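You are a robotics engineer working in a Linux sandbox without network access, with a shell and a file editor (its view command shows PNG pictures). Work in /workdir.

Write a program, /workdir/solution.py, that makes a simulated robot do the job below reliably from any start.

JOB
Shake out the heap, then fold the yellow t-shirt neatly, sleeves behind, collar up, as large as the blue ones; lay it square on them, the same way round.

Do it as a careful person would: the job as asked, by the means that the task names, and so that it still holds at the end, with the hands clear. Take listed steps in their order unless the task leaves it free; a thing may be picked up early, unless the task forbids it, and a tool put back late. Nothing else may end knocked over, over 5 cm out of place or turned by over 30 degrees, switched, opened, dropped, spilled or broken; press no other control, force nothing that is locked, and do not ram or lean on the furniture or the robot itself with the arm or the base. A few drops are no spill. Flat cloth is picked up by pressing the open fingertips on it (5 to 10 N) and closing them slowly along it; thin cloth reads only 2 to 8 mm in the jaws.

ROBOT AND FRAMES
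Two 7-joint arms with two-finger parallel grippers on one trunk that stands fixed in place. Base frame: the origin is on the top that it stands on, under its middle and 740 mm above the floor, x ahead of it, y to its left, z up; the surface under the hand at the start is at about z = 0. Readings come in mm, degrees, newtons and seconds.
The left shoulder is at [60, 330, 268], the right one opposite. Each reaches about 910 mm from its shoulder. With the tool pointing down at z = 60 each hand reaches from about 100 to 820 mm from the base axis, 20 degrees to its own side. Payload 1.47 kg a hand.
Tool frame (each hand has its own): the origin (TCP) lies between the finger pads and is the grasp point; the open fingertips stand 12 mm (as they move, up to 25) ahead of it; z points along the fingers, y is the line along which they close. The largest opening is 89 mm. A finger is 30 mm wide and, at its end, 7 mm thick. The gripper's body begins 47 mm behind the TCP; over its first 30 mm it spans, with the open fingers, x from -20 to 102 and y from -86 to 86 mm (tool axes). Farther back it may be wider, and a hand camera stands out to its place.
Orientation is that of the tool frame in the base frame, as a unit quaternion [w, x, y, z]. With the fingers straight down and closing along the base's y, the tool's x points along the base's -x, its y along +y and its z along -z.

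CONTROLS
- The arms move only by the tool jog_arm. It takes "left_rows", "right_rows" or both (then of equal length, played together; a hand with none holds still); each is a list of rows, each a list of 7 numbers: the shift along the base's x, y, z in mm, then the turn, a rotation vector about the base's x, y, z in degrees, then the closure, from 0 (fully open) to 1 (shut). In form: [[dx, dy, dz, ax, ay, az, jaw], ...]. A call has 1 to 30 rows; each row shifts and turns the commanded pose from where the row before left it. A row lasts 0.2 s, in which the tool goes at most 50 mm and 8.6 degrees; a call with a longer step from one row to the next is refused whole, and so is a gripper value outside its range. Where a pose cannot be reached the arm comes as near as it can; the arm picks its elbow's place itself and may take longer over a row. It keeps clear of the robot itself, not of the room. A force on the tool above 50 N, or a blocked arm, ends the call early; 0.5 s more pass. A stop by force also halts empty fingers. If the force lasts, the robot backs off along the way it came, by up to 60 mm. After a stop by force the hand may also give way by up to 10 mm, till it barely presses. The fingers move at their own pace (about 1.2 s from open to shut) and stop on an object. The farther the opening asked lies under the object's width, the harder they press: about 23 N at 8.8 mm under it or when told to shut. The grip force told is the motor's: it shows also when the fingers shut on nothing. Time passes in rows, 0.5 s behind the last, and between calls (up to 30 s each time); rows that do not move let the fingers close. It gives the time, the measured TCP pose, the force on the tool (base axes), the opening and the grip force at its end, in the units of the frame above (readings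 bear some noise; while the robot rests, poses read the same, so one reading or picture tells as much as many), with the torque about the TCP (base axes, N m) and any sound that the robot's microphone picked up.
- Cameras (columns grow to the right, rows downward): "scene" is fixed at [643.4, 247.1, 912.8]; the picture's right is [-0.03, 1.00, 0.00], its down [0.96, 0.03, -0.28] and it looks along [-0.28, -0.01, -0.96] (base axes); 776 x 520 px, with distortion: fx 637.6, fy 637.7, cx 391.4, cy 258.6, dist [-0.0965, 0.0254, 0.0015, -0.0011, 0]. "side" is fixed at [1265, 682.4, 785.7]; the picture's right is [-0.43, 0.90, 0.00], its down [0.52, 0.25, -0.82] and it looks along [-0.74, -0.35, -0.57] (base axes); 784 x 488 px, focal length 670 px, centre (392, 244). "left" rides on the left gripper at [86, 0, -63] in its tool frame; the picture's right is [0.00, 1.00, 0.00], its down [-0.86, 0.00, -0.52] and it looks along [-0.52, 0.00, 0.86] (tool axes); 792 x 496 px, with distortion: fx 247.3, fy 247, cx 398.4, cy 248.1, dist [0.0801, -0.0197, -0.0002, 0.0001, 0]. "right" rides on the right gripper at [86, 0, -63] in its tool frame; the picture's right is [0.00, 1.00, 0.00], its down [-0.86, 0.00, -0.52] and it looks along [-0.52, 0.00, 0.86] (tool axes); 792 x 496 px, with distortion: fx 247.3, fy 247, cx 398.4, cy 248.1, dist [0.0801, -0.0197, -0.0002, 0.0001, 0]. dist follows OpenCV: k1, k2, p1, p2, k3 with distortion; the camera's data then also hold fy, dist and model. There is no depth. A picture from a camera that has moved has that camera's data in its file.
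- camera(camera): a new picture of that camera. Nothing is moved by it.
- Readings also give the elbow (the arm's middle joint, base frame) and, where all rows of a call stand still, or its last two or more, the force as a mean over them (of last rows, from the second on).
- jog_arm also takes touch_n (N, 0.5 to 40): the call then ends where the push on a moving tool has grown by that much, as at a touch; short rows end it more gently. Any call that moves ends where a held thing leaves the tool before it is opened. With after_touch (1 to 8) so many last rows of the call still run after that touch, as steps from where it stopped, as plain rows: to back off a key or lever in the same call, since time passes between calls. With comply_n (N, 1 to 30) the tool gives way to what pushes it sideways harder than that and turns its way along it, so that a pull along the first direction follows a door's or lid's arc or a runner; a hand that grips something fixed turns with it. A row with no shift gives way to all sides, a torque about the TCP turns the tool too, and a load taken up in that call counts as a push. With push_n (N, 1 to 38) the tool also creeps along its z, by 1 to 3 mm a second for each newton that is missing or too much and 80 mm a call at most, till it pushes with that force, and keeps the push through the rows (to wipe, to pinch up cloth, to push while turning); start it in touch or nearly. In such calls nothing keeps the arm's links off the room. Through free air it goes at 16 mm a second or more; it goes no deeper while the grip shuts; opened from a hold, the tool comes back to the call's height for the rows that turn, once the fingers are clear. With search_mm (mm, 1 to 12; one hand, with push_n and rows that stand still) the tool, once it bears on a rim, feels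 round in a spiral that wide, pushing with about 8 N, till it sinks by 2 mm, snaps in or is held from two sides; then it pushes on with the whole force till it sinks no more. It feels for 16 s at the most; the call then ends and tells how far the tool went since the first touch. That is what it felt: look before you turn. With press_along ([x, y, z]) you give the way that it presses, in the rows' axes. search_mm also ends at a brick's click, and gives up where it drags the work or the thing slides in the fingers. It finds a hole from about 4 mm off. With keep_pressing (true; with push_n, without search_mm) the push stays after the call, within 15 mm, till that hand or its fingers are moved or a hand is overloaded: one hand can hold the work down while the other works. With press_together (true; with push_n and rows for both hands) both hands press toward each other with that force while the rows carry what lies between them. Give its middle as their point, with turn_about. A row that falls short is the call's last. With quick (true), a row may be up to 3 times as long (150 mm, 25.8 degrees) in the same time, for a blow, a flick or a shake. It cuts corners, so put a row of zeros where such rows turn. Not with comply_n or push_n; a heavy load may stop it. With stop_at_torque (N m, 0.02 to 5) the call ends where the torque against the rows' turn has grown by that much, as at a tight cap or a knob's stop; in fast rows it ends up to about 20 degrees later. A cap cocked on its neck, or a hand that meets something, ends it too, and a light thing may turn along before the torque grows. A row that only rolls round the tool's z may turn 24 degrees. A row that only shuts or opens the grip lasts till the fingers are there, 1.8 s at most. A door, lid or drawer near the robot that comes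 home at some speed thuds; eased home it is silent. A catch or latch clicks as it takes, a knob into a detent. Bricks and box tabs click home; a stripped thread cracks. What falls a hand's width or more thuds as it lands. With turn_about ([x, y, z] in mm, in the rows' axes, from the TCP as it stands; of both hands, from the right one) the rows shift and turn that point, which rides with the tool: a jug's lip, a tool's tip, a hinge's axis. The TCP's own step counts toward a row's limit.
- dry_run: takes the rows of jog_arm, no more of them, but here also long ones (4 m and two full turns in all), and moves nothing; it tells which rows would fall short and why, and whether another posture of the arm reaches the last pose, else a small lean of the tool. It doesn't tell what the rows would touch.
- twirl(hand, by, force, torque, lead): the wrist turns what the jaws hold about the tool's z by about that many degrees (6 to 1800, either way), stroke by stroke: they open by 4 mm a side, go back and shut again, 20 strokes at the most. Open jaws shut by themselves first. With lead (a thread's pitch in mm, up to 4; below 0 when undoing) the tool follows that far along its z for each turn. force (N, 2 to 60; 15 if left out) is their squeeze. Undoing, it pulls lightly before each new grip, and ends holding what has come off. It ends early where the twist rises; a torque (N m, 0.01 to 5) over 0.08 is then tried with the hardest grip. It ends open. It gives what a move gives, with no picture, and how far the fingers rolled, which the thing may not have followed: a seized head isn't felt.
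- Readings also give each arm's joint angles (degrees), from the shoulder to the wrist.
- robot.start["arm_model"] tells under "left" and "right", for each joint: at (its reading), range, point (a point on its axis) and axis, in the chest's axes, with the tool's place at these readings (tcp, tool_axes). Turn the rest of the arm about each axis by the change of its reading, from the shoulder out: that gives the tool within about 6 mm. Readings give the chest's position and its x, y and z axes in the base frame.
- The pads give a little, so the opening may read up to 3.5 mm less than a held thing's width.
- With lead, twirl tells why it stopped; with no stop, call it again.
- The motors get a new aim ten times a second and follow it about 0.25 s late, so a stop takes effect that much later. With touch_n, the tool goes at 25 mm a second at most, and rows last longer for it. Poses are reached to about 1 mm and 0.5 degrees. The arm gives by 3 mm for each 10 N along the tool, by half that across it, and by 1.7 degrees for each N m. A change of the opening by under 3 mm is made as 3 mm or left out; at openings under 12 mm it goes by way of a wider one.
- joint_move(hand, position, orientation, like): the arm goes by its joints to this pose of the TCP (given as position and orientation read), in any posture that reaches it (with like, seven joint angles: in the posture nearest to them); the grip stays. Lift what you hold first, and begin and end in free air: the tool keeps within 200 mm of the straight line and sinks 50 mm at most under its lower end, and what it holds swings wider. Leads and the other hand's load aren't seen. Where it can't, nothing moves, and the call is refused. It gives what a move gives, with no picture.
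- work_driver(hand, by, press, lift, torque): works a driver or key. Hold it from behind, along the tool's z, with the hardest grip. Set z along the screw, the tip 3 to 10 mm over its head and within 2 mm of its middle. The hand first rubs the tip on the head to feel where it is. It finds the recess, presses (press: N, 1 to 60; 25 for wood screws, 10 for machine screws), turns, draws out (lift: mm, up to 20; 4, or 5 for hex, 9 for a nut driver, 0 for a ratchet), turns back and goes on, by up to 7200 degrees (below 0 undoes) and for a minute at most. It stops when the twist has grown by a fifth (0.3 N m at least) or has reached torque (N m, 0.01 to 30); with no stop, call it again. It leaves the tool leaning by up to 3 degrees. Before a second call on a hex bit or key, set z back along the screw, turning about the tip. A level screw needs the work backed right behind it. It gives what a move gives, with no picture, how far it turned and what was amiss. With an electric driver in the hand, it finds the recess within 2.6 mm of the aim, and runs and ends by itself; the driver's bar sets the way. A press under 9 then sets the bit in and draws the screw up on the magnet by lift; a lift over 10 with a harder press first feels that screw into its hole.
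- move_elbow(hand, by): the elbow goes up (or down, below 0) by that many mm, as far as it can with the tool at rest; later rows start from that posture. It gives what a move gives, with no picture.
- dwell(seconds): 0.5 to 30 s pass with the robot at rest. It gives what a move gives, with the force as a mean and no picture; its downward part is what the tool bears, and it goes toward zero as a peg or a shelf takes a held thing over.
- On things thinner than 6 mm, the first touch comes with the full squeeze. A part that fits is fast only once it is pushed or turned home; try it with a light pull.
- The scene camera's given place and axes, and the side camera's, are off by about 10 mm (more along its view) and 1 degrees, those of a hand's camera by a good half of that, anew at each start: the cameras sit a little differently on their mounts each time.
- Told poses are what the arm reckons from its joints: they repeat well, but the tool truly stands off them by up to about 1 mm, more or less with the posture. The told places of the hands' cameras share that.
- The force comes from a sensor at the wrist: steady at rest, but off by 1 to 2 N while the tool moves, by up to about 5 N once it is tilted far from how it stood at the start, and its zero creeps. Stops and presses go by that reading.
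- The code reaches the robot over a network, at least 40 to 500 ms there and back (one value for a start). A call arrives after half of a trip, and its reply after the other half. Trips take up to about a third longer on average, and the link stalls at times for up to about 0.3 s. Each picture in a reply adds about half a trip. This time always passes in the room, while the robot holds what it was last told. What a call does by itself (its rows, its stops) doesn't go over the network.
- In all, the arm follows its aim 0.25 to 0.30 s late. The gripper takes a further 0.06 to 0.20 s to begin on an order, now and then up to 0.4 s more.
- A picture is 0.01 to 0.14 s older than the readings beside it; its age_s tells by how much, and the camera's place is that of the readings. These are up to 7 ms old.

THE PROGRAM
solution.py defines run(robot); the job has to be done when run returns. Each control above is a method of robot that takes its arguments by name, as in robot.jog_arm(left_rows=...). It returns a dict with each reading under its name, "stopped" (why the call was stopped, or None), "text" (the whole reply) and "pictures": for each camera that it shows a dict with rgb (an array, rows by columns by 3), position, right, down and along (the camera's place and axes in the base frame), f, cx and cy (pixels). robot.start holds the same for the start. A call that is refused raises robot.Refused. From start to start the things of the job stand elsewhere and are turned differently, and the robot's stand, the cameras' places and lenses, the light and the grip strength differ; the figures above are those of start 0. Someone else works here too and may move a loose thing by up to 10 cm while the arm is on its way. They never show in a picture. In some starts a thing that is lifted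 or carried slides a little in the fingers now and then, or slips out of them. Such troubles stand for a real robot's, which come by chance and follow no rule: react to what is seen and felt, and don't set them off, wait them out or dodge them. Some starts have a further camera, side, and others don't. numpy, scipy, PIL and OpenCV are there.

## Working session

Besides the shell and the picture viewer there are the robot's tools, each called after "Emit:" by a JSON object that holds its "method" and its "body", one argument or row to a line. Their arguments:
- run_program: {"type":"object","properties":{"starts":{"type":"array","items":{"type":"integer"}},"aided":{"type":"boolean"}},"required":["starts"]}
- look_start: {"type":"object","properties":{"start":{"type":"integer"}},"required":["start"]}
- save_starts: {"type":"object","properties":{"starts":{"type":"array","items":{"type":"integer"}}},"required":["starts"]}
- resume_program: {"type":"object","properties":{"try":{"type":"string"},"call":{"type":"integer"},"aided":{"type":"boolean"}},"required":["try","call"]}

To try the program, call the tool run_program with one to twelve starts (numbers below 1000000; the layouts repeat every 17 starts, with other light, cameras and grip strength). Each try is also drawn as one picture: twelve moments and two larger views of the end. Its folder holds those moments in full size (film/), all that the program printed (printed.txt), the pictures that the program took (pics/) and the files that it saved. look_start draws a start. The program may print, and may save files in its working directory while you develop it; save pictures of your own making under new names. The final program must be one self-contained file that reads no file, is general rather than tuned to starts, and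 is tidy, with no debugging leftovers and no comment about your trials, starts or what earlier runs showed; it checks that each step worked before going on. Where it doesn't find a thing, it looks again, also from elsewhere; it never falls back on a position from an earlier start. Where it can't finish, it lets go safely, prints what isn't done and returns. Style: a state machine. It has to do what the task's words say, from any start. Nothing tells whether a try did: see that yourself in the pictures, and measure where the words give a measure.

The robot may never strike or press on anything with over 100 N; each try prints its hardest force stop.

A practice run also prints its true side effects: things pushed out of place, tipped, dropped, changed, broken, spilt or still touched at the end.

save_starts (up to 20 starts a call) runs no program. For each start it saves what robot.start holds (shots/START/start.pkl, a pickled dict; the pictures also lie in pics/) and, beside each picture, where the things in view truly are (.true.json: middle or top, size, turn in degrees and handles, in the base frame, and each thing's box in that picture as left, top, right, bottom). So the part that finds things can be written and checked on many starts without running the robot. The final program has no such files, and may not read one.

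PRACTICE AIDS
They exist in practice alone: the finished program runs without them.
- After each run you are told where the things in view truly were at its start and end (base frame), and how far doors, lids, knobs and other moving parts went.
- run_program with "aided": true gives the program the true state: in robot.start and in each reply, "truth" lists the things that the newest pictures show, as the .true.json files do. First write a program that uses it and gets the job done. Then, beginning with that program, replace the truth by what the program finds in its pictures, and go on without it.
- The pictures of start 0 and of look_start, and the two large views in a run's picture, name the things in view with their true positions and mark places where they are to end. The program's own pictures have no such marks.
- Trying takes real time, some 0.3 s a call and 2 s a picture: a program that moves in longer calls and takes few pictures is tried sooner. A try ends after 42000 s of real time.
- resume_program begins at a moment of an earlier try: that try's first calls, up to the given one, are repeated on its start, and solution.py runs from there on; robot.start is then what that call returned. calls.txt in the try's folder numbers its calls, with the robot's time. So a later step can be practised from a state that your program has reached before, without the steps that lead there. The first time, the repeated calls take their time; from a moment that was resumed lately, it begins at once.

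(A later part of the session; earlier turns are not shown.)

View /tmp/m.jpg

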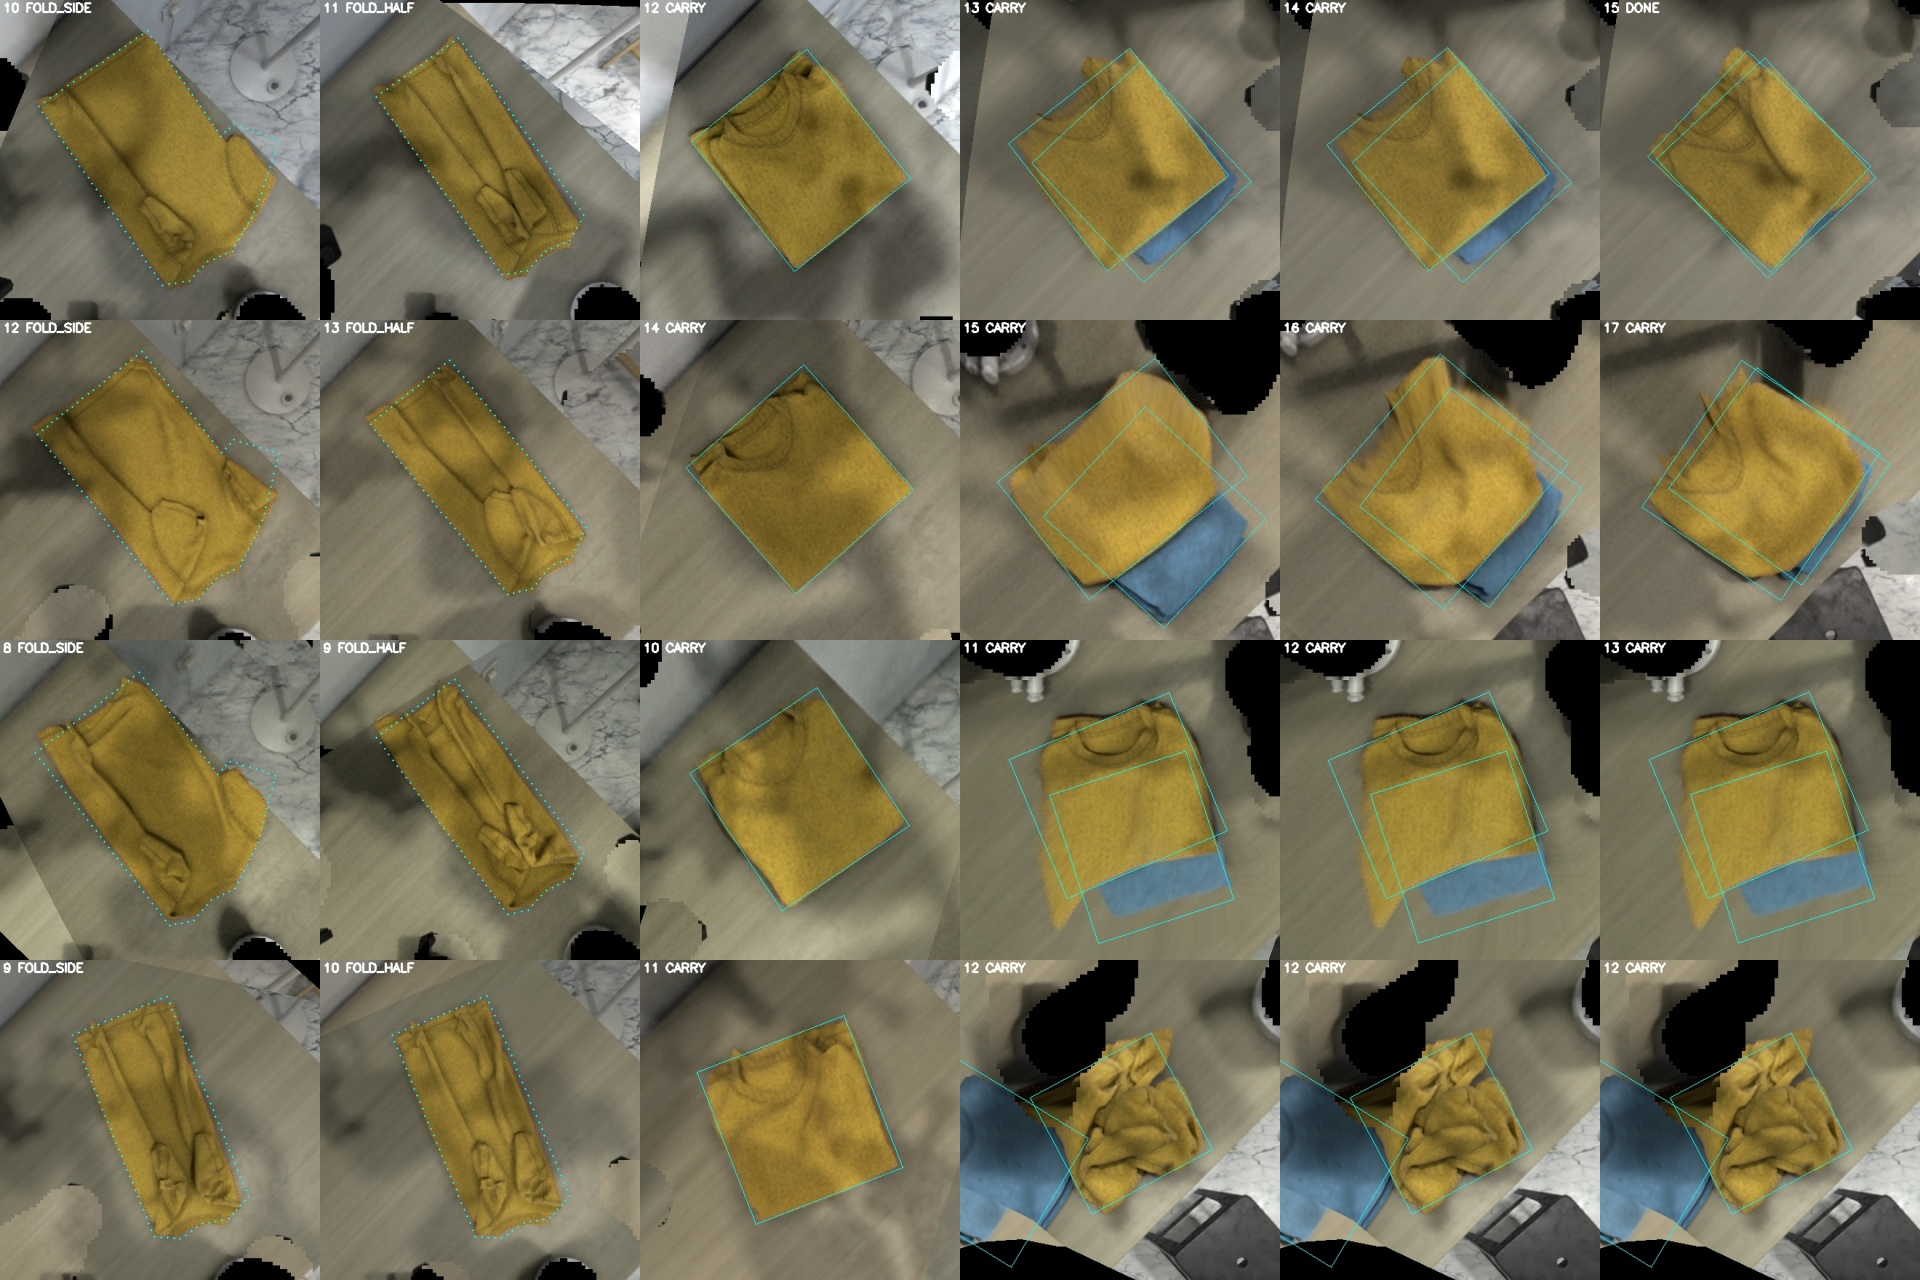

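```bash
cd /workdir; for s in 0 2 3 5 9; do echo == $s; awk '/^bringing/{f=1} f' runs/019_start$s/printed.txt | grep "jog_arm\|camera side\|camera scene\|TAKE\|PINCH\|TROUBLE" | head -24 | cut -c1-190; done; ls runs/019_start0/pics | tail -8; cat dev/z.py
```

```text
== 0
  TAKE 12 keys strain 0.4 cost 3 l[285, 521, 14]>[329, 158, 65] lean 20 r[219, 365, 13]>[202, 87, 59] lean 17
289 jog_arm 5  | think 0.3 real 32/6256 t 644.5(+4.6)  l[299, 534, 38] w41.6 f1 r[215, 361, 38] w41.9 f1
290 jog_arm 4 push | think 0.0 real 57/6312 t 646.8(+2.3)  l[306, 519, 34] w1.9 f1 r[231, 368, 32] w3.5 f3
  PINCH l w1.9 z11 r w3.5 z8 0s
  TROUBLE Trouble('the jaws have not caught the cloth')
291 jog_arm 4  | think 0.0 real 63/6375 t 649.4(+2.6)  l[307, 519, 38] w40.0 f0 r[230, 368, 34] w39.7 f1
292 jog_arm 6  | think 0.0 real 49/6424 t 651.6(+2.2)  l[306, 519, 151] w83.5 f0 r[230, 368, 152] w88.8 f1
298 camera scene  | think 0.0 real 3/6455 t 658.8(+0.0) 
304 camera scene  | think 0.0 real 3/6486 t 668.1(+0.0) 
  TAKE 12 keys strain 0.4 cost 3 l[286, 505, 14]>[322, 150, 65] lean 22 r[244, 356, 13]>[215, 76, 60] lean 19
309 jog_arm 5  | think 0.3 real 24/6536 t 679.6(+3.8)  l[299, 520, 39] w41.9 f1 r[239, 351, 38] w41.9 f1
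310 jog_arm 4 push | think 0.0 real 97/6633 t 682.0(+2.4)  l[308, 504, 35] w3.2 f3 r[253, 360, 36] w3.5 f4
  PINCH l w3.2 z12 r w3.5 z12 0s
312 jog_arm 9  | think 0.0 real 132/6785 t 685.6(+3.6)  l[452, 456, 273] w2.9 f1 r[408, 288, 276] w3.5 f1
313 camera side  | think 0.0 real 16/6801 t 685.6(+0.0) 
314 jog_arm 17  | think 0.0 real 161/6962 t 691.5(+5.9)  l[334, 160, 84] w2.9 f0 r[206, 76, 83] w3.2 f1
315 camera side  | think 0.0 real 12/6974 t 691.5(+0.0) 
316 jog_arm 6  | think 0.0 real 149/7123 t 695.0(+3.5)  l[335, 189, 187] w88.8 f1 r[179, 81, 188] w88.3 f1
322 camera scene  | think 0.0 real 4/7158 t 704.2(+0.0) 
327 camera scene  | think 0.0 real 4/7191 t 713.8(+0.0) 
  TAKE 12 keys strain 0.4 cost 2 l[322, 142, 54]>[328, 155, 65] lean 17 r[185, 47, 44]>[209, 74, 59] lean 6
333 jog_arm 5  | think 0.3 real 30/7262 t 731.1(+3.9)  l[330, 146, 79] w41.6 f0 r[195, 56, 72] w42.4 f4
334 jog_arm 4 push | think 0.0 real 98/7360 t 733.4(+2.3)  l[329, 130, 76] w18.4 f6 r[210, 53, 74] w5.1 f9
  PINCH l w18.4 z52 r w5.1 z49 0s
== 2
  TAKE 14 keys strain 0.3 cost 6 l[539, 67, 11]>[-155, 270, 23] lean 10 r[645, -70, 9]>[-54, 159, 19] lean 7
349 jog_arm 5  | think 0.3 real 28/6422 t 677.5(+2.7)  l[531, 70, 37] w42.2 f0 r[654, -67, 36] w41.9 f1
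350 jog_arm 4 push | think 0.0 real 85/6507 t 680.1(+2.6)  l[532, 52, 33] w5.3 f4 r[637, -64, 32] w3.6 f3
  PINCH l w5.3 z8 r w3.6 z8 0s
352 jog_arm 8  | think 0.0 real 78/6590 t 682.6(+2.5)  l[372, -35, 301] w4.0 f1 r[486, -166, 290] w3.6 f0
353 camera side  | think 0.0 real 5/6595 t 682.6(+0.0) 
354 jog_arm 27  | think 0.0 real 255/6851 t 688.9(+6.3)  l[-165, 272, 45] w3.6 f1 r[-46, 158, 42] w3.3 f1
355 camera side  | think 0.0 real 5/6855 t 688.9(+0.0) 
356 jog_arm 7  | think 0.0 real 62/6918 t 691.2(+2.3)  l[-167, 297, 150] w88.8 f0 r[-22, 157, 148] w88.8 f0
362 camera scene  | think 0.0 real 2/6952 t 700.1(+0.0) 
  TAKE 6 keys strain 5.0 cost 7 l[-296, 179, 37]>[-338, 114, 56] lean 6 r[-172, 26, 54]>[-208, -1, 60] lean 18
371 jog_arm 4  | think 0.3 real 73/7076 t 718.2(+2.4)  l[-292, 177, 70] w39.3 f20 r[-178, 20, 79] w42.2 f0
372 jog_arm 4 push | think 0.0 real 128/7204 t 720.2(+2.0)  l[-280, 176, 74] w7.6 f10 r[-179, 38, 76] w5.9 f5
  PINCH l w7.6 z49 r w5.9 z52 0s
374 jog_arm 5  | think 0.0 real 89/7302 t 722.1(+1.9)  l[-343, 116, 73] w6.9 f1 r[-212, -6, 82] w5.9 f1
375 camera side  | think 0.0 real 6/7308 t 722.1(+0.0) 
376 jog_arm 7  | think 0.0 real 97/7405 t 725.1(+3.0)  l[-372, 114, 184] w88.8 f0 r[-216, -29, 191] w88.8 f0
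384 camera scene  | think 0.0 real 2/7439 t 734.5(+0.0) 
  TAKE 6 keys strain 0.1 cost 2 l[-337, 113, 42]>[-342, 70, 61] lean 7 r[-210, -10, 53]>[-228, -32, 60] lean 14
392 jog_arm 5  | think 0.3 real 31/7548 t 762.1(+2.5)  l[-336, 118, 70] w42.2 f6 r[-219, -14, 80] w42.2 f1
393 jog_arm 4 push | think 0.0 real 103/7650 t 764.1(+2.0)  l[-320, 120, 72] w20.8 f10 r[-221, 2, 75] w5.9 f6
  PINCH l w20.8 z48 r w5.9 z51 0s
395 jog_arm 3  | think 0.0 real 107/7764 t 765.9(+1.8)  l[-352, 72, 80] w7.6 f0 r[-229, -41, 81] w5.9 f0
396 camera side  | think 0.0 real 10/7774 t 765.9(+0.0) 
== 3
  TAKE 14 keys strain 1.5 cost 12 l[513, 133, 15]>[-211, 376, 38] lean 28 r[615, 0, 13]>[-119, 266, 40] lean 19
283 jog_arm 4  | think 0.3 real 21/4953 t 549.3(+2.7)  l[506, 138, 40] w41.6 f1 r[621, -6, 38] w42.4 f0
284 jog_arm 4 push | think 0.0 real 99/5053 t 551.3(+2.0)  l[503, 121, 36] w4.4 f3 r[605, -4, 33] w5.5 f6
  PINCH l w4.4 z14 r w5.5 z9 0s
286 jog_arm 9  | think 0.0 real 133/5195 t 554.7(+3.4)  l[344, 14, 302] w3.6 f0 r[457, -114, 293] w4.8 f1
287 camera side  | think 0.0 real 5/5200 t 554.7(+0.0) 
288 jog_arm 29  | think 0.0 real 220/5420 t 561.4(+6.7)  l[-220, 383, 66] w3.2 f14 r[-111, 262, 67] w4.0 f5
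289 camera side  | think 0.0 real 8/5429 t 561.4(+0.0) 
290 jog_arm 7  | think 0.0 real 105/5534 t 565.0(+3.6)  l[-214, 403, 162] w88.7 f0 r[-89, 257, 164] w88.7 f1
296 camera scene  | think 0.0 real 2/5569 t 577.0(+0.0) 
  TAKE 12 keys strain 0.4 cost 3 l[-225, 375, 34]>[-254, 328, 64] lean 17 r[-114, 240, 39]>[-148, 221, 59] lean 6
  TROUBLE Trouble('there is no free way for the arms')
301 camera scene  | think 0.0 real 2/5619 t 592.3(+0.0) 
  TAKE 6 keys strain 0.1 cost 0 l[-323, 194, 50]>[-326, 167, 58] lean 6
304 jog_arm 5  | think 0.3 real 23/5653 t 598.1(+2.1)  l[-327, 192, 76] w38.0 f1 r[-92, 166, 256] w88.7 f0
305 jog_arm 4 push | think 0.0 real 76/5728 t 600.1(+2.0)  l[-315, 203, 71] w7.2 f7 r[-92, 165, 256] w88.7 f0
  PINCH l w7.2 z46 0s
307 jog_arm 3  | think 0.0 real 56/5792 t 601.6(+1.5)  l[-332, 160, 79] w6.8 f0 r[-92, 165, 256] w88.7 f0
308 camera side  | think 0.0 real 6/5798 t 601.6(+0.0) 
309 jog_arm 6  | think 0.0 real 49/5847 t 603.7(+2.1)  l[-350, 144, 187] w77.5 f1 r[-92, 165, 256] w88.7 f0
314 camera scene  | think 0.0 real 2/5861 t 606.9(+0.0) 
== 5
  TAKE 14 keys strain 3.8 cost 28 l[544, 112, 15]>[-93, 286, 26] lean 27 r[624, -33, 10]>[-64, 147, 21] lean 9
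239 jog_arm 4  | think 0.4 real 24/4033 t 475.3(+2.4)  l[526, 118, 39] w42.0 f0 r[621, -24, 36] w42.0 f1
240 jog_arm 4 push | think 0.0 real 74/4108 t 477.4(+2.1)  l[526, 102, 34] w7.1 f3 r[605, -20, 34] w7.1 f5
  PINCH l w7.1 z12 r w7.1 z9 0s
242 jog_arm 14  | think 0.0 real 117/4229 t 480.8(+3.4)  l[359, 7, 298] w6.8 f2 r[466, -112, 284] w6.5 f2
243 camera side  | think 0.0 real 3/4232 t 480.8(+0.0) 
244 jog_arm 30  | think 0.0 real 220/4452 t 487.7(+6.9)  l[-162, 284, 112] w6.5 f1 r[-105, 129, 109] w6.0 f2
245 jog_arm 3  | think 0.0 real 49/4501 t 489.0(+1.3)  l[-103, 299, 44] w6.5 f1 r[-51, 145, 43] w6.0 f1
246 camera side  | think 0.0 real 3/4504 t 489.0(+0.0) 
247 jog_arm 7  | think 0.0 real 48/4552 t 491.1(+2.1)  l[-96, 316, 150] w88.7 f1 r[-29, 134, 148] w88.7 f1
255 camera scene  | think 0.0 real 1/4582 t 500.9(+0.0) 
  TAKE 6 keys strain 0.2 cost 1 l[-328, 281, 17]>[-377, 254, 31] lean 6 r[-230, 80, 52]>[-303, 68, 61] lean 11
  TROUBLE Trouble('the shirt does not lie as it was seen')
270 camera scene  | think 0.0 real 2/4658 t 527.8(+0.0) 
  TAKE 6 keys strain 0.2 cost 1 l[-329, 282, 17]>[-377, 254, 31] lean 6 r[-230, 81, 52]>[-304, 68, 61] lean 12
  TROUBLE Trouble('the shirt does not lie as it was seen')
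284 camera scene  | think 0.0 real 1/4731 t 552.8(+0.0) 
  TAKE 6 keys strain 0.2 cost 1 l[-328, 282, 17]>[-377, 255, 31] lean 7 r[-230, 81, 52]>[-303, 68, 61] lean 12
  TROUBLE Trouble('the shirt does not lie as it was seen')
299 camera scene  | think 0.0 real 1/4800 t 577.4(+0.0) 
  TAKE 6 keys strain 0.2 cost 1 l[-329, 282, 17]>[-378, 255, 31] lean 7 r[-230, 81, 52]>[-304, 69, 60] lean 12
  TROUBLE Trouble('the shirt does not lie as it was seen')
313 camera scene  | think 0.0 real 2/4875 t 601.1(+0.0) 
  TAKE 6 keys strain 0.1 cost 1 l[-329, 282, 17]>[-377, 255, 31] lean 7 r[-229, 81, 52]>[-302, 69, 60] lean 12
== 9
  TAKE 14 keys strain 7.3 cost 34 l[581, 5, 12]>[-192, 218, 65] lean 15 r[649, -160, 9]>[-58, 141, 62] lean 6
250 jog_arm 5  | think 0.3 real 25/4871 t 549.6(+3.8)  l[578, 9, 38] w42.0 f0 r[654, -169, 36] w42.0 f0
251 jog_arm 4 push | think 0.0 real 81/4953 t 552.3(+2.7)  l[574, -8, 34] w5.3 f3 r[639, -162, 28] w2.9 f1
  PINCH l w5.3 z10 r w2.9 z3 0s
253 jog_arm 9  | think 0.0 real 147/5113 t 555.5(+3.2)  l[383, -78, 274] w4.4 f1 r[473, -218, 285] w2.0 f1
254 camera side  | think 0.0 real 11/5124 t 555.5(+0.0) 
255 jog_arm 30  | think 0.0 real 234/5359 t 563.5(+8.0)  l[-136, -66, 308] w4.0 f0 r[-12, -133, 309] w2.4 f0
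256 jog_arm 19  | think 0.0 real 35/5394 t 564.5(+1.0)  l[-135, -66, 308] w4.0 f0 r[-36, -120, 304] w2.4 f1
  TROUBLE Trouble('the left hand did not get where it was sent')
257 jog_arm 7  | think 0.0 real 66/5460 t 566.9(+2.4)  l[-135, -67, 286] w4.0 f1 r[-36, -120, 140] w2.4 f1
258 jog_arm 3  | think 0.0 real 43/5503 t 569.0(+2.1)  l[-136, -66, 289] w87.1 f0 r[-36, -120, 152] w88.9 f1
268 camera scene  | think 0.0 real 11/6035 t 591.5(+0.0) 
276 camera scene  | think 0.0 real 11/6296 t 605.2(+0.0) 
277 camera scene  | think 0.3 real 15/6311 t 605.2(+0.0) 
295 camera scene  | think 0.0 real 27/7393 t 645.4(+0.0) 
302 camera scene  | think 0.0 real 19/7756 t 657.3(+0.0) 
423_scene.json
423_scene.png
425_right.json
425_right.png
426_left.json
426_left.png
427_scene.json
427_scene.png
import sys,cv2,glob,numpy as np
sys.path.insert(0,'/workdir/dev')
from pm import mont
items=[]
for a in sys.argv[3:]:
    g,*crop=a.split(':')
    for f in sorted(glob.glob('/workdir/runs/'+g)):
        im=cv2.imread(f)
        if crop: x0,y0,x1,y1=map(int,crop[0].split(',')); im=im[y0:y1,x0:x1]
        items.append((np.clip(im*min(115/np.median(im),2.5),0,255).astype('u1'),f.split('/runs/')[1][:3]+' '+f.split('/')[-1][:-4]))
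mont(items,int(sys.argv[1]),int(sys.argv[2]))
```

```bash
cd /workdir; for s in 0 2 3 5 9; do ls runs/019_start$s/pics | grep "side.png" | tr '\n' ' '; echo; done; head -5 runs/019_start0/calls.txt; grep -n "side" runs/019_start0/calls.txt | tail -8; cat dev/pm.py
```

```text
000_side.png 032_side.png 051_side.png 076_side.png 079_side.png 102_side.png 105_side.png 129_side.png 132_side.png 157_side.png 159_side.png 188_side.png 190_side.png 213_side.png 215_side.png 241_side.png 256_side.png 271_side.png 285_side.png 300_side.png 343_side.png 345_side.png 368_side.png 370_side.png 391_side.png 393_side.png 414_side.png 416_side.png 
000_side.png 044_side.png 068_side.png 071_side.png 093_side.png 096_side.png 121_side.png 123_side.png 149_side.png 174_side.png 176_side.png 196_side.png 198_side.png 218_side.png 220_side.png 242_side.png 244_side.png 263_side.png 265_side.png 341_side.png 358_side.png 375_side.png 402_side.png 404_side.png 425_side.png 446_side.png 
000_side.png 043_side.png 063_side.png 081_side.png 103_side.png 106_side.png 129_side.png 158_side.png 160_side.png 186_side.png 205_side.png 207_side.png 252_side.png 269_side.png 286_side.png 319_side.png 322_side.png 341_side.png 
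000_side.png 036_side.png 056_side.png 077_side.png 079_side.png 099_side.png 102_side.png 131_side.png 133_side.png 158_side.png 161_side.png 206_side.png 225_side.png 243_side.png 272_side.png 276_side.png 
000_side.png 051_side.png 074_side.png 077_side.png 099_side.png 101_side.png 120_side.png 123_side.png 148_side.png 168_side.png 170_side.png 211_side.png 228_side.png 243_side.png 257_side.png 287_side.png 
1 9.2 s camera
2 9.9 s camera
3 10.6 s camera
4 11.4 s camera
5 12.0 s camera
"""python dev/pm.py RUN COLS WIDTH name[:x0,y0,x1,y1] ..."""
import sys,cv2,numpy as np,glob
def load(run,n):
    n,*crop=n.split(':'); f=glob.glob(f'/workdir/runs/{run}/pics/{n}*.png')[0]; im=cv2.imread(f)
    if crop: a,b,c,d=map(int,crop[0].split(',')); im=im[b:d,a:c]
    im=np.clip(im*min(115/np.median(im),2.5),0,255).astype('u1'); return im,f.split('/')[-1][:-4]
def mont(items,cols,W,out='/tmp/m.jpg'):
    ims=[]
    for im,t in items:
        im=cv2.resize(im,(W,int(W*im.shape[0]/im.shape[1])),interpolation=cv2.INTER_AREA if W<im.shape[1] else cv2.INTER_CUBIC); cv2.putText(im,t,(4,16),0,.55,(0,0,255),2); ims.append(im)
    H=max(len(i) for i in ims); ims=[np.pad(i,((0,H-len(i)),(0,0),(0,0))) for i in ims]
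    while len(ims)%cols: ims.append(ims[0]*0)
    cv2.imwrite(out,np.vstack([np.hstack(ims[i:i+cols]) for i in range(0,len(ims),cols)]),[1,88])
if __name__=='__main__': mont([load(sys.argv[1],n) for n in sys.argv[4:]],int(sys.argv[2]),int(sys.argv[3]))
```

```bash
cd /workdir; python dev/z.py 3 640 019_start0/pics/343_side.png:150,0,784,420 019_start0/pics/345_side.png:150,0,784,420 019_start0/pics/368_side.png:150,0,784,420 019_start2/pics/40[24]_side.png 019_start3/pics/319_side.png 019_start3/pics/322_side.png 019_start5/pics/27[26]_side.png
```

```text
(no output)
```

View /tmp/m.jpg

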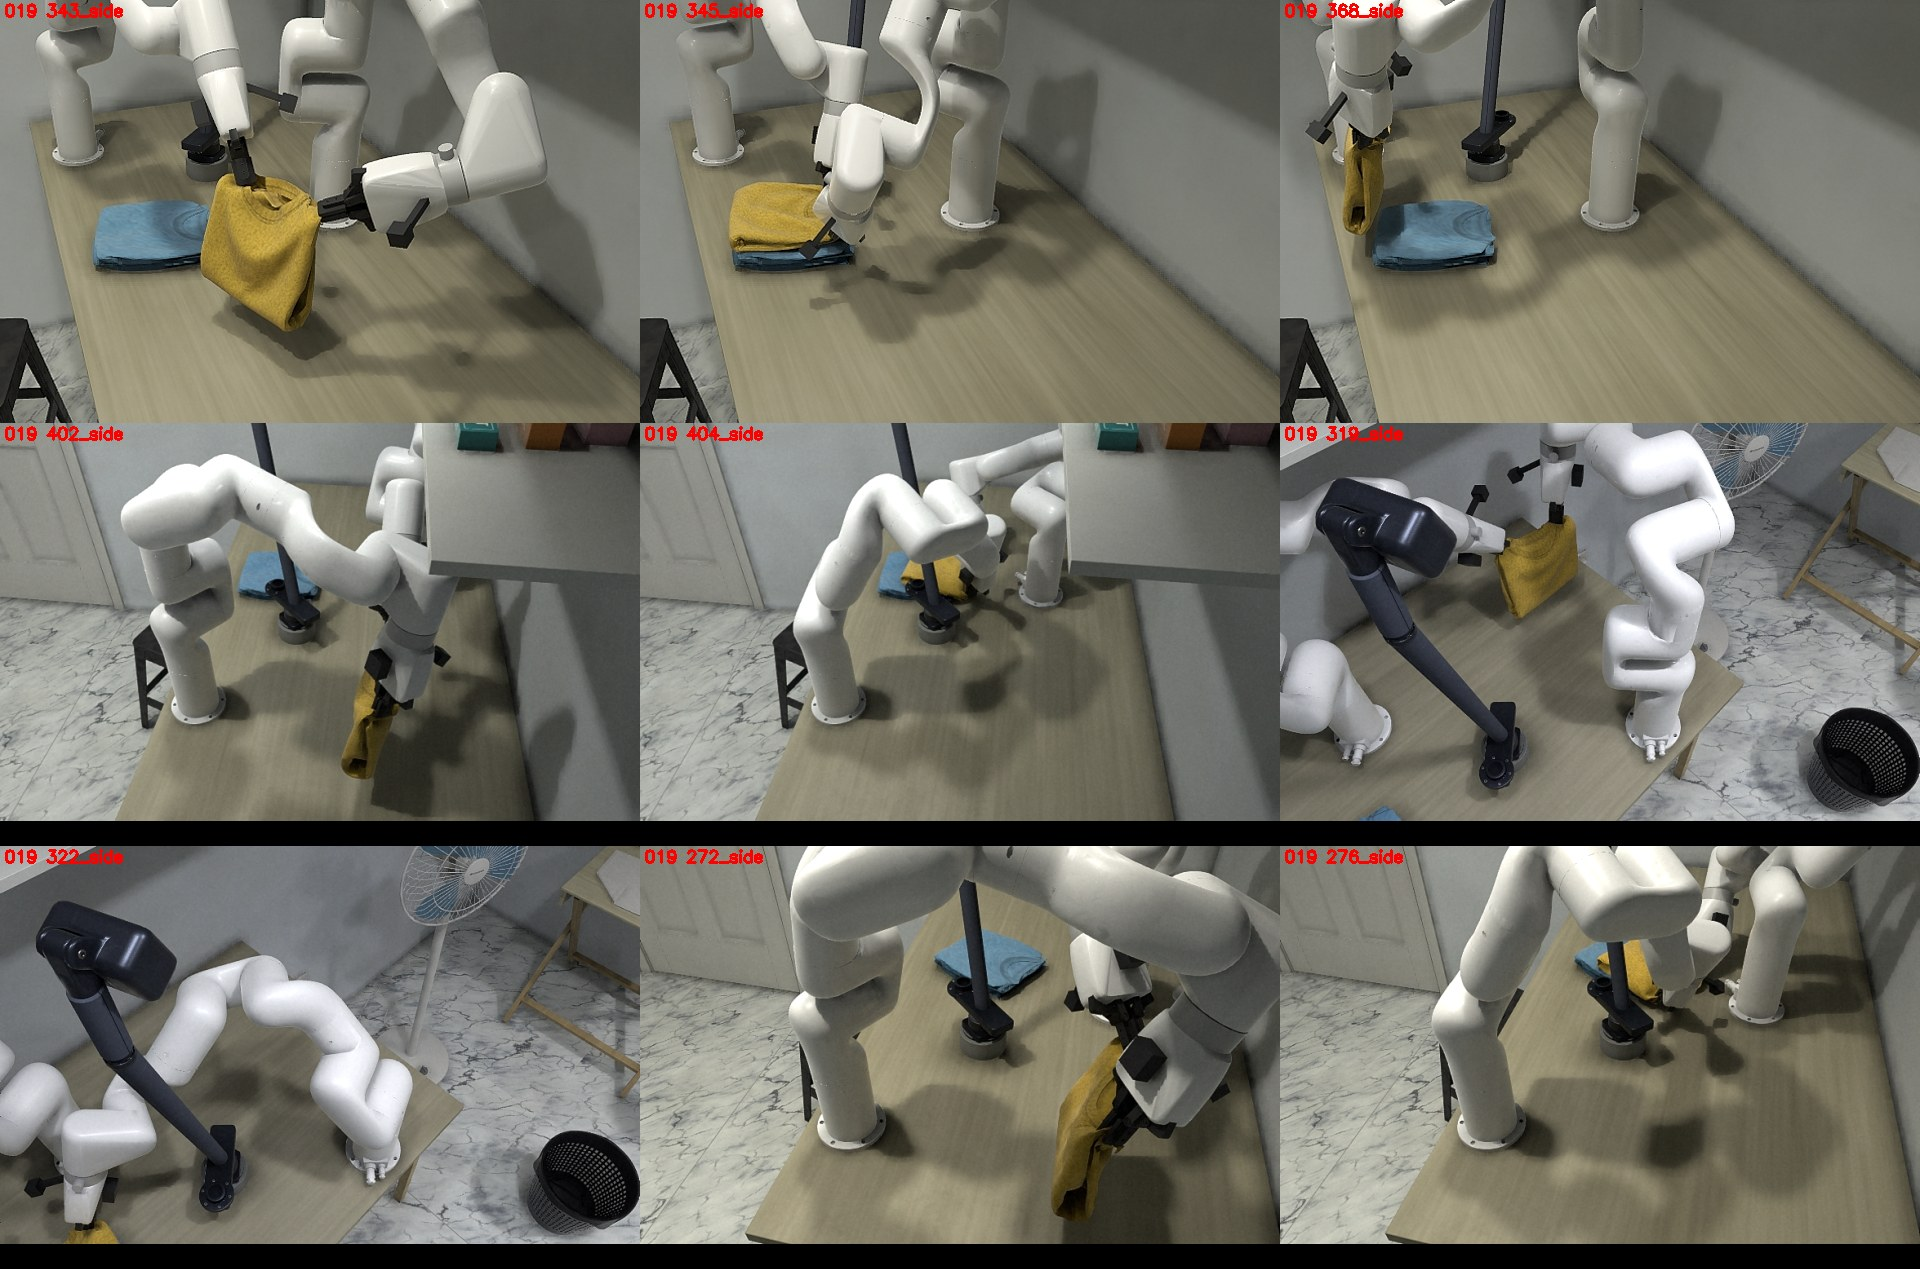

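```bash
cd /workdir; for r in 016 017 018; do echo == $r; dev/pr.sh $r 260 | tail -32; ls runs/${r}_start1 | tr '\n' ' '; done; sed -n 1,233p dev/lab.py | grep -n "def \|^class " 
```

```text
== 016
REFUSED joint_move it found no way there; nothing moved
REFUSED joint_move it found no way there; nothing moved
REFUSED joint_move it found no way there; nothing moved
  AIM left [0.  4.5 0. ]
  GRIP shut l w3.8 g6 z1.4 f[ 0.3 -1.3  4.6] r w89.0 g0 z231.8 f[-0.1  0.4 -0.3]
  GRIP over l w3.8 g6 z23.4 f[-0.3  0.8 -0.6] r w89.0 g0 z231.8 f[-0.1  0.4 -0.2]
  SEE s-1_s area 107376.0 {'size': None, 'top_z': 33.0, 'lies_open': 0.59, 'own_corners': [[286.0, 435.0, 15.0], [264.0, 346.0, 13.0], [635.0, 327.0, 9.0], [591.0, 293.0, 19.0]], 'neck': [710.0, 260.0, 2.0]}
  FRAME
   [266.8 395.4   0. ]
   344.7
   [109. 111. 112. 114. 115. 116. 116. 117. 117. 117. 117. 116. 116. 116. 116. 116. 115. 115. 114. 115. 114. 114. 114. 114. 113. 109. 109.]
   [104. 106. 106. 109. 111. 113. 114. 116. 116. 116. 117. 117. 116. 115. 116. 116. 118. 116. 114. 113. 113. 113. 112. 111. 112. 110. 110.]
  FRAME
   [266.8 395.5   0. ]
   344.7
   [109. 111. 113. 114. 115. 116. 116. 118. 117. 117. 117. 117. 116. 116. 116. 116. 116. 115. 114. 115. 115. 114. 114. 114. 114. 110. 109.]
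   [104. 106. 106. 109. 111. 113. 113. 116. 116. 116. 116. 117. 115. 115. 115. 116. 118. 115. 114. 112. 112. 113. 112. 111. 111. 109. 110.]
  COURSE left strain 2.5
  COURSE right strain 0.0
  AIM left [-6.  0.  0.]
  AIM right [-4.5  0.   0. ]
  GRIP shut l w1.9 g23 z8.0 f[ 0.4 -0.9  3.9] r w3.5 g23 z10.5 f[-1.3  1.1  5. ]
  GRIP over l w1.9 g23 z28.3 f[ 0.2 -1.1  0.2] r w3.5 g23 z26.9 f[0.6 1.  0.6]
  SEE half area 52948.0 {'size': None, 'top_z': 49.0, 'lies_open': 0.3, 'own_corners': [[287.0, 441.0, 14.0], [264.0, 346.0, 9.0], [318.0, 334.0, 9.0], [418.0, 439.0, 9.0]], 'neck': [263.0, 381.0, 7.0]}
BOX [362.3 355.4   0. ] 162.76694708409184 [242.  213.1]
  COURSE left strain 1.5
  AIM left [-3.  -1.5  0. ]
  GRIP shut l w4.8 g23 z4.6 f[0.1 0.2 5.5] r w89.0 g0 z220.1 f[-0.3  0.3 -0.2]
  GRIP hang l w4.8 g22 z299.0 f[-0.1  0.7 -1.4] r w89.0 g0 z220.0 f[-0.3  0.3 -0.1]
  SEE pile area 34192.0 {'size': None, 'top_z': 106.0, 'lies_open': 0.26, 'own_corners': [[156.0, 145.0, 12.0], [157.0, 74.0, 29.0], [132.0, -12.0, 14.0], [198.0, 163.0, 38.0]], 'neck': [178.0, 73.0, 53.0]}
BOX [-9.9 26.6] -15.867189380151046 [182.8 206.6]
END 08:27:16
c01_start.jpg c07_laid.jpg c09_s1_hs.jpg c11_s-1_h.jpg c13_s-1_s.jpg c20_half.jpg c30_pile.jpg calls.txt film film.png log.pkl p02_shut_left.jpg p03_shut_right.jpg p04_down_left.jpg p05_down_right.jpg p06_down_side.jpg p08_s1_hs_over_left.jpg p10_s-1_h_over_left.jpg p12_s-1_s_over_left.jpg p14_half_mid_left.jpg p15_half_mid_right.jpg p16_half_mid_side.jpg p17_half_over_left.jpg p18_half_over_right.jpg p19_half_over_side.jpg p21_packet_side.jpg p22_dragged_left.jpg p23_dragged_side.jpg p24_hang_left.jpg p25_hang_right.jpg p26_hang_scene.jpg p27_hang_side.jpg p28_laid_left.jpg p29_laid_side.jpg p31_end_side.jpg pics printed.txt see_half.pkl see_laid.pkl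 see_pile.pkl see_s-1_h.pkl see_s-1_s.pkl see_s1_hs.pkl see_start.pkl solution.py == 017
  COURSE left strain 1.3
  COURSE right strain 0.0
  AIM left [-7.5 -3.   0. ]
  AIM right [-3.  0.  0.]
  GRIP shut l w3.8 g22 z9.4 f[ 1.  -0.6  1. ] r w3.5 g23 z12.3 f[-0.6  1.1  3.5]
  GRIP half l w3.8 g23 z199.3 f[ 1.4 -2.1  1.9] r w3.5 g22 z210.5 f[-0.6  1.   0.2]
  GRIP half l w3.8 g22 z27.7 f[ 1.4 -1.3  1.5] r w3.5 g23 z25.5 f[-0.3  0.3  0. ]
  SEE half area 55476.0 {'size': None, 'top_z': 44.0, 'lies_open': 0.32, 'own_corners': [[280.0, 449.0, 12.0], [260.0, 342.0, 14.0], [330.0, 267.0, 11.0], [368.0, 436.0, 9.0]], 'neck': [277.0, 368.0, 5.0]}
BOX half [365.  357.2   0. ] 165.8 [251.  227.4]
  COURSE left strain 0.0
  AIM left [-3.  0.  0.]
  GRIP shut l w4.8 g23 z6.0 f[-0.2 -0.2  1.6] r w89.0 g0 z245.6 f[0.  0.5 0. ]
  GRIP mid l w4.8 g23 z17.6 f[ 0.  -0.9  1.1] r w89.0 g0 z245.7 f[ 0.   0.4 -0.1]
  SEE mid area 55340.0 {'size': None, 'top_z': 45.0, 'lies_open': 0.31, 'own_corners': [[402.0, 418.0, 12.0], [382.0, 313.0, 14.0], [451.0, 238.0, 11.0], [490.0, 406.0, 9.0]], 'neck': [399.0, 338.0, 5.0]}
BOX mid [487.1 329.    0. ] 166.2 [249.5 228. ]
  COURSE left strain 0.0
  AIM left [-6.  0.  0.]
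  GRIP shut l w7.0 g20 z8.8 f[-0.8  1.3  6.4] r w89.0 g0 z196.9 f[ 0.1  0.3 -0.3]
  GRIP tow l w6.7 g20 z15.7 f[-0.7  0.3 -0.1] r w89.0 g0 z196.8 f[ 0.   0.2 -0.2]
  SEE tow area 56720.0 {'size': None, 'top_z': 48.0, 'lies_open': 0.32, 'own_corners': [[508.0, 308.0, 13.0], [467.0, 206.0, 15.0], [520.0, 119.0, 13.0], [592.0, 277.0, 10.0]], 'neck': [488.0, 227.0, 5.0]}
BOX tow [575.8 200.1   0. ] 155.8 [252.2 232.2]
  COURSE left strain 1.4
  COURSE right strain 2.5
  AIM left [4.5 3.  0. ]
  AIM right [-3. -3.  0.]
  GRIP shut l w2.9 g23 z14.2 f[ 1.2 -1.9  2.4] r w7.7 g7 z6.4 f[-0.1  0.4  3.7]
  GRIP lift l w2.9 g23 z270.2 f[ 1.2 -1.4  0.3] r w6.4 g11 z285.9 f[-0.9  1.2 -0.3]
  GRIP lift l w2.6 g23 z67.1 f[ 2.  -2.5  2.3] r w6.1 g10 z66.9 f[0.2 0.7 0.3]
  SEE pile area 43840.0 {'size': None, 'top_z': 84.0, 'lies_open': 0.32, 'own_corners': [[219.0, 147.0, 56.0], [179.0, 50.0, 57.0], [247.0, -36.0, 50.0], [310.0, 133.0, 49.0]], 'neck': [177.0, 76.0, 47.0]}
BOX pile [291.6  66.7   0. ] 164.0 [225.  199.3]
[ 8.7 -2.3]
END 09:19:26
c05_half.jpg c08_mid.jpg c11_tow.jpg c17_pile.jpg calls.txt film film.png log.pkl p01_half5_left.jpg p02_half5_right.jpg p03_half5_side.jpg p04_half8_side.jpg p06_half_side.jpg p07_mid5_side.jpg p09_mid_side.jpg p10_tow5_side.jpg p12_tow_side.jpg p13_lift5_left.jpg p14_lift5_right.jpg p15_lift5_side.jpg p16_lift10_side.jpg p18_pile_side.jpg pics printed.txt see_half.pkl see_mid.pkl see_pile.pkl see_tow.pkl solution.py == 018
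EXPERIMENT 26.py 09:23:55
clock 09:23:55
hem -2.3333333333333286 top 475.5
  COURSE left strain 2.7
  COURSE right strain 0.3
  AIM left [-7.5 -3.   0. ]
  AIM right [-3.  0.  0.]
  GRIP shut l w3.5 g23 z8.4 f[ 1.1 -0.8  1.2] r w3.5 g23 z12.5 f[-0.7  1.5  4.2]
  GRIP half l w3.5 g22 z87.8 f[ 1.3 -1.5  0.9] r w3.2 g23 z87.1 f[0.1 1.1 0.5]
  GRIP half l w3.2 g23 z27.6 f[ 1.3 -1.4  1.2] r w3.2 g23 z25.9 f[-0.2  0.1 -0.2]
  SEE half area 51300.0 {'size': None, 'top_z': 43.0, 'lies_open': 0.31, 'own_corners': [[276.0, 452.0, 11.0], [251.0, 344.0, 13.0], [350.0, 390.0, 5.0], [384.0, 381.0, 10.0]], 'neck': [246.0, 379.0, 8.0]}
BOX half [360.8 368.5   0. ] 164.6 [233.3 220.6]
  COURSE right strain 0.1
  AIM right [-1.5 -3.   0. ]
  GRIP shut l w89.0 g0 z216.1 f[ 1.1 -0.9  0. ] r w7.7 g23 z8.3 f[0.1 0.9 3.9]
  GRIP side l w89.0 g0 z216.0 f[ 1.1 -0.9  0. ] r w7.0 g22 z74.3 f[ 0.1  0.5 -0.6]
  GRIP side l w89.0 g0 z216.0 f[ 1.  -0.8  0. ] r w7.0 g23 z61.2 f[-0.1  0.9  0. ]
  SEE pile area 50604.0 {'size': None, 'top_z': 83.0, 'lies_open': 0.29, 'own_corners': [[228.0, 167.0, 52.0], [193.0, 54.0, 59.0], [285.0, 89.0, 47.0], [322.0, 82.0, 47.0]], 'neck': [188.0, 83.0, 43.0]}
BOX pile [286.6  59.7   0. ] 158.9 [246.5 209.9]
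[0.5 0.6]
END 09:37:39
c05_half.jpg c10_pile.jpg calls.txt film film.png log.pkl p01_half5_left.jpg p02_half5_right.jpg p03_half5_side.jpg p04_half8_side.jpg p06_half_side.jpg p07_side4_right.jpg p08_side4_side.jpg p09_side8_side.jpg p11_pile_side.jpg pics printed.txt see_half.pkl see_pile.pkl solution.py 6:class Wrap:
7:    def __init__(s,robot,n):
9:    def __getattr__(s,name): return getattr(s.r,name)
10:class Lab:
11:    def __init__(s,robot,n):
17:    def handler(s):
20:    def view(s,camera): return Handler.view(s,camera)
21:    def rows(s,hands=HANDS): return Rows(s.body,list(hands))
22:    def grip(s,tag=''):
24:    def snap(s,tag,cameras=HANDS):
29:    def chart(s,tag,views,centre,half=330,height=4,marks=()):
32:    def edge(s,hand,point,outward,view=None):
38:    def frame_for(s,hand,outward,roll=0.,pitch=0.):
42:def run(robot):
53:def pinch(L,spec,close,force=7,rest=3,snap=True):
69:def pinch2(L,spec,close=(0,),force=7,rest=3,refine=True):
85:def probe(L,spec,tag,**k):
90:class X(Lab):
92:    def __init__(s,robot,n,pile):
95:    def see(s,tag,points,height=4,frame=None,half=330,lines=()):
99:    def take(s,grips,courses,height=4):
105:    def side(s,tag): s.snap(tag,[s.cam])
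106:def describe(courses):
110:def hh_lay(L,frame,spot,shake=False,tension=3.):
123:def fold(L,grips,targets,tag,keys=None,height=5,speed=170):
128:def mirror(frame,grip,axis,line,z):
131:def drop(frame,gap): return np.abs(frame[2,:2])@[15,gap/2+7]
132:def let_go2(L,c):
136:def hh_lay2(L,frame,spot):
151:def hh_lay3(L,frame,spot,alpha=40):
172:def fold2(L,grips,targets,tag,height=5,speed=200,snap=False):
177:def refit(L,F,folds,busy):
179:def hang_keys(g,aim,yaw,base):
185:def tip(outline,near,outward,radius=60):
188:def fold_keys3(grip,aim,yaw,base):
195:def best_plan(h,jobs,keys):
199:def do(L,plan,tag,height,speed,stops=()):
204:def half(L,F,alpha=45,over=25,depth=13,z=22,pull=4):
209:def track_keys(grip,track,yaw,base):
214:def tow(L,g,length,turn,z=16,tag='tow'):
217:def look_packet(L,tag,at,angle,height=15):
219:def lift_keys(grip,aim,yaw,base):
225:def corner_grip(L,b,corner,alpha=45,depth=14,z=8):
227:def fold_keys4(grip,aim,yaw,base,H=68):
```

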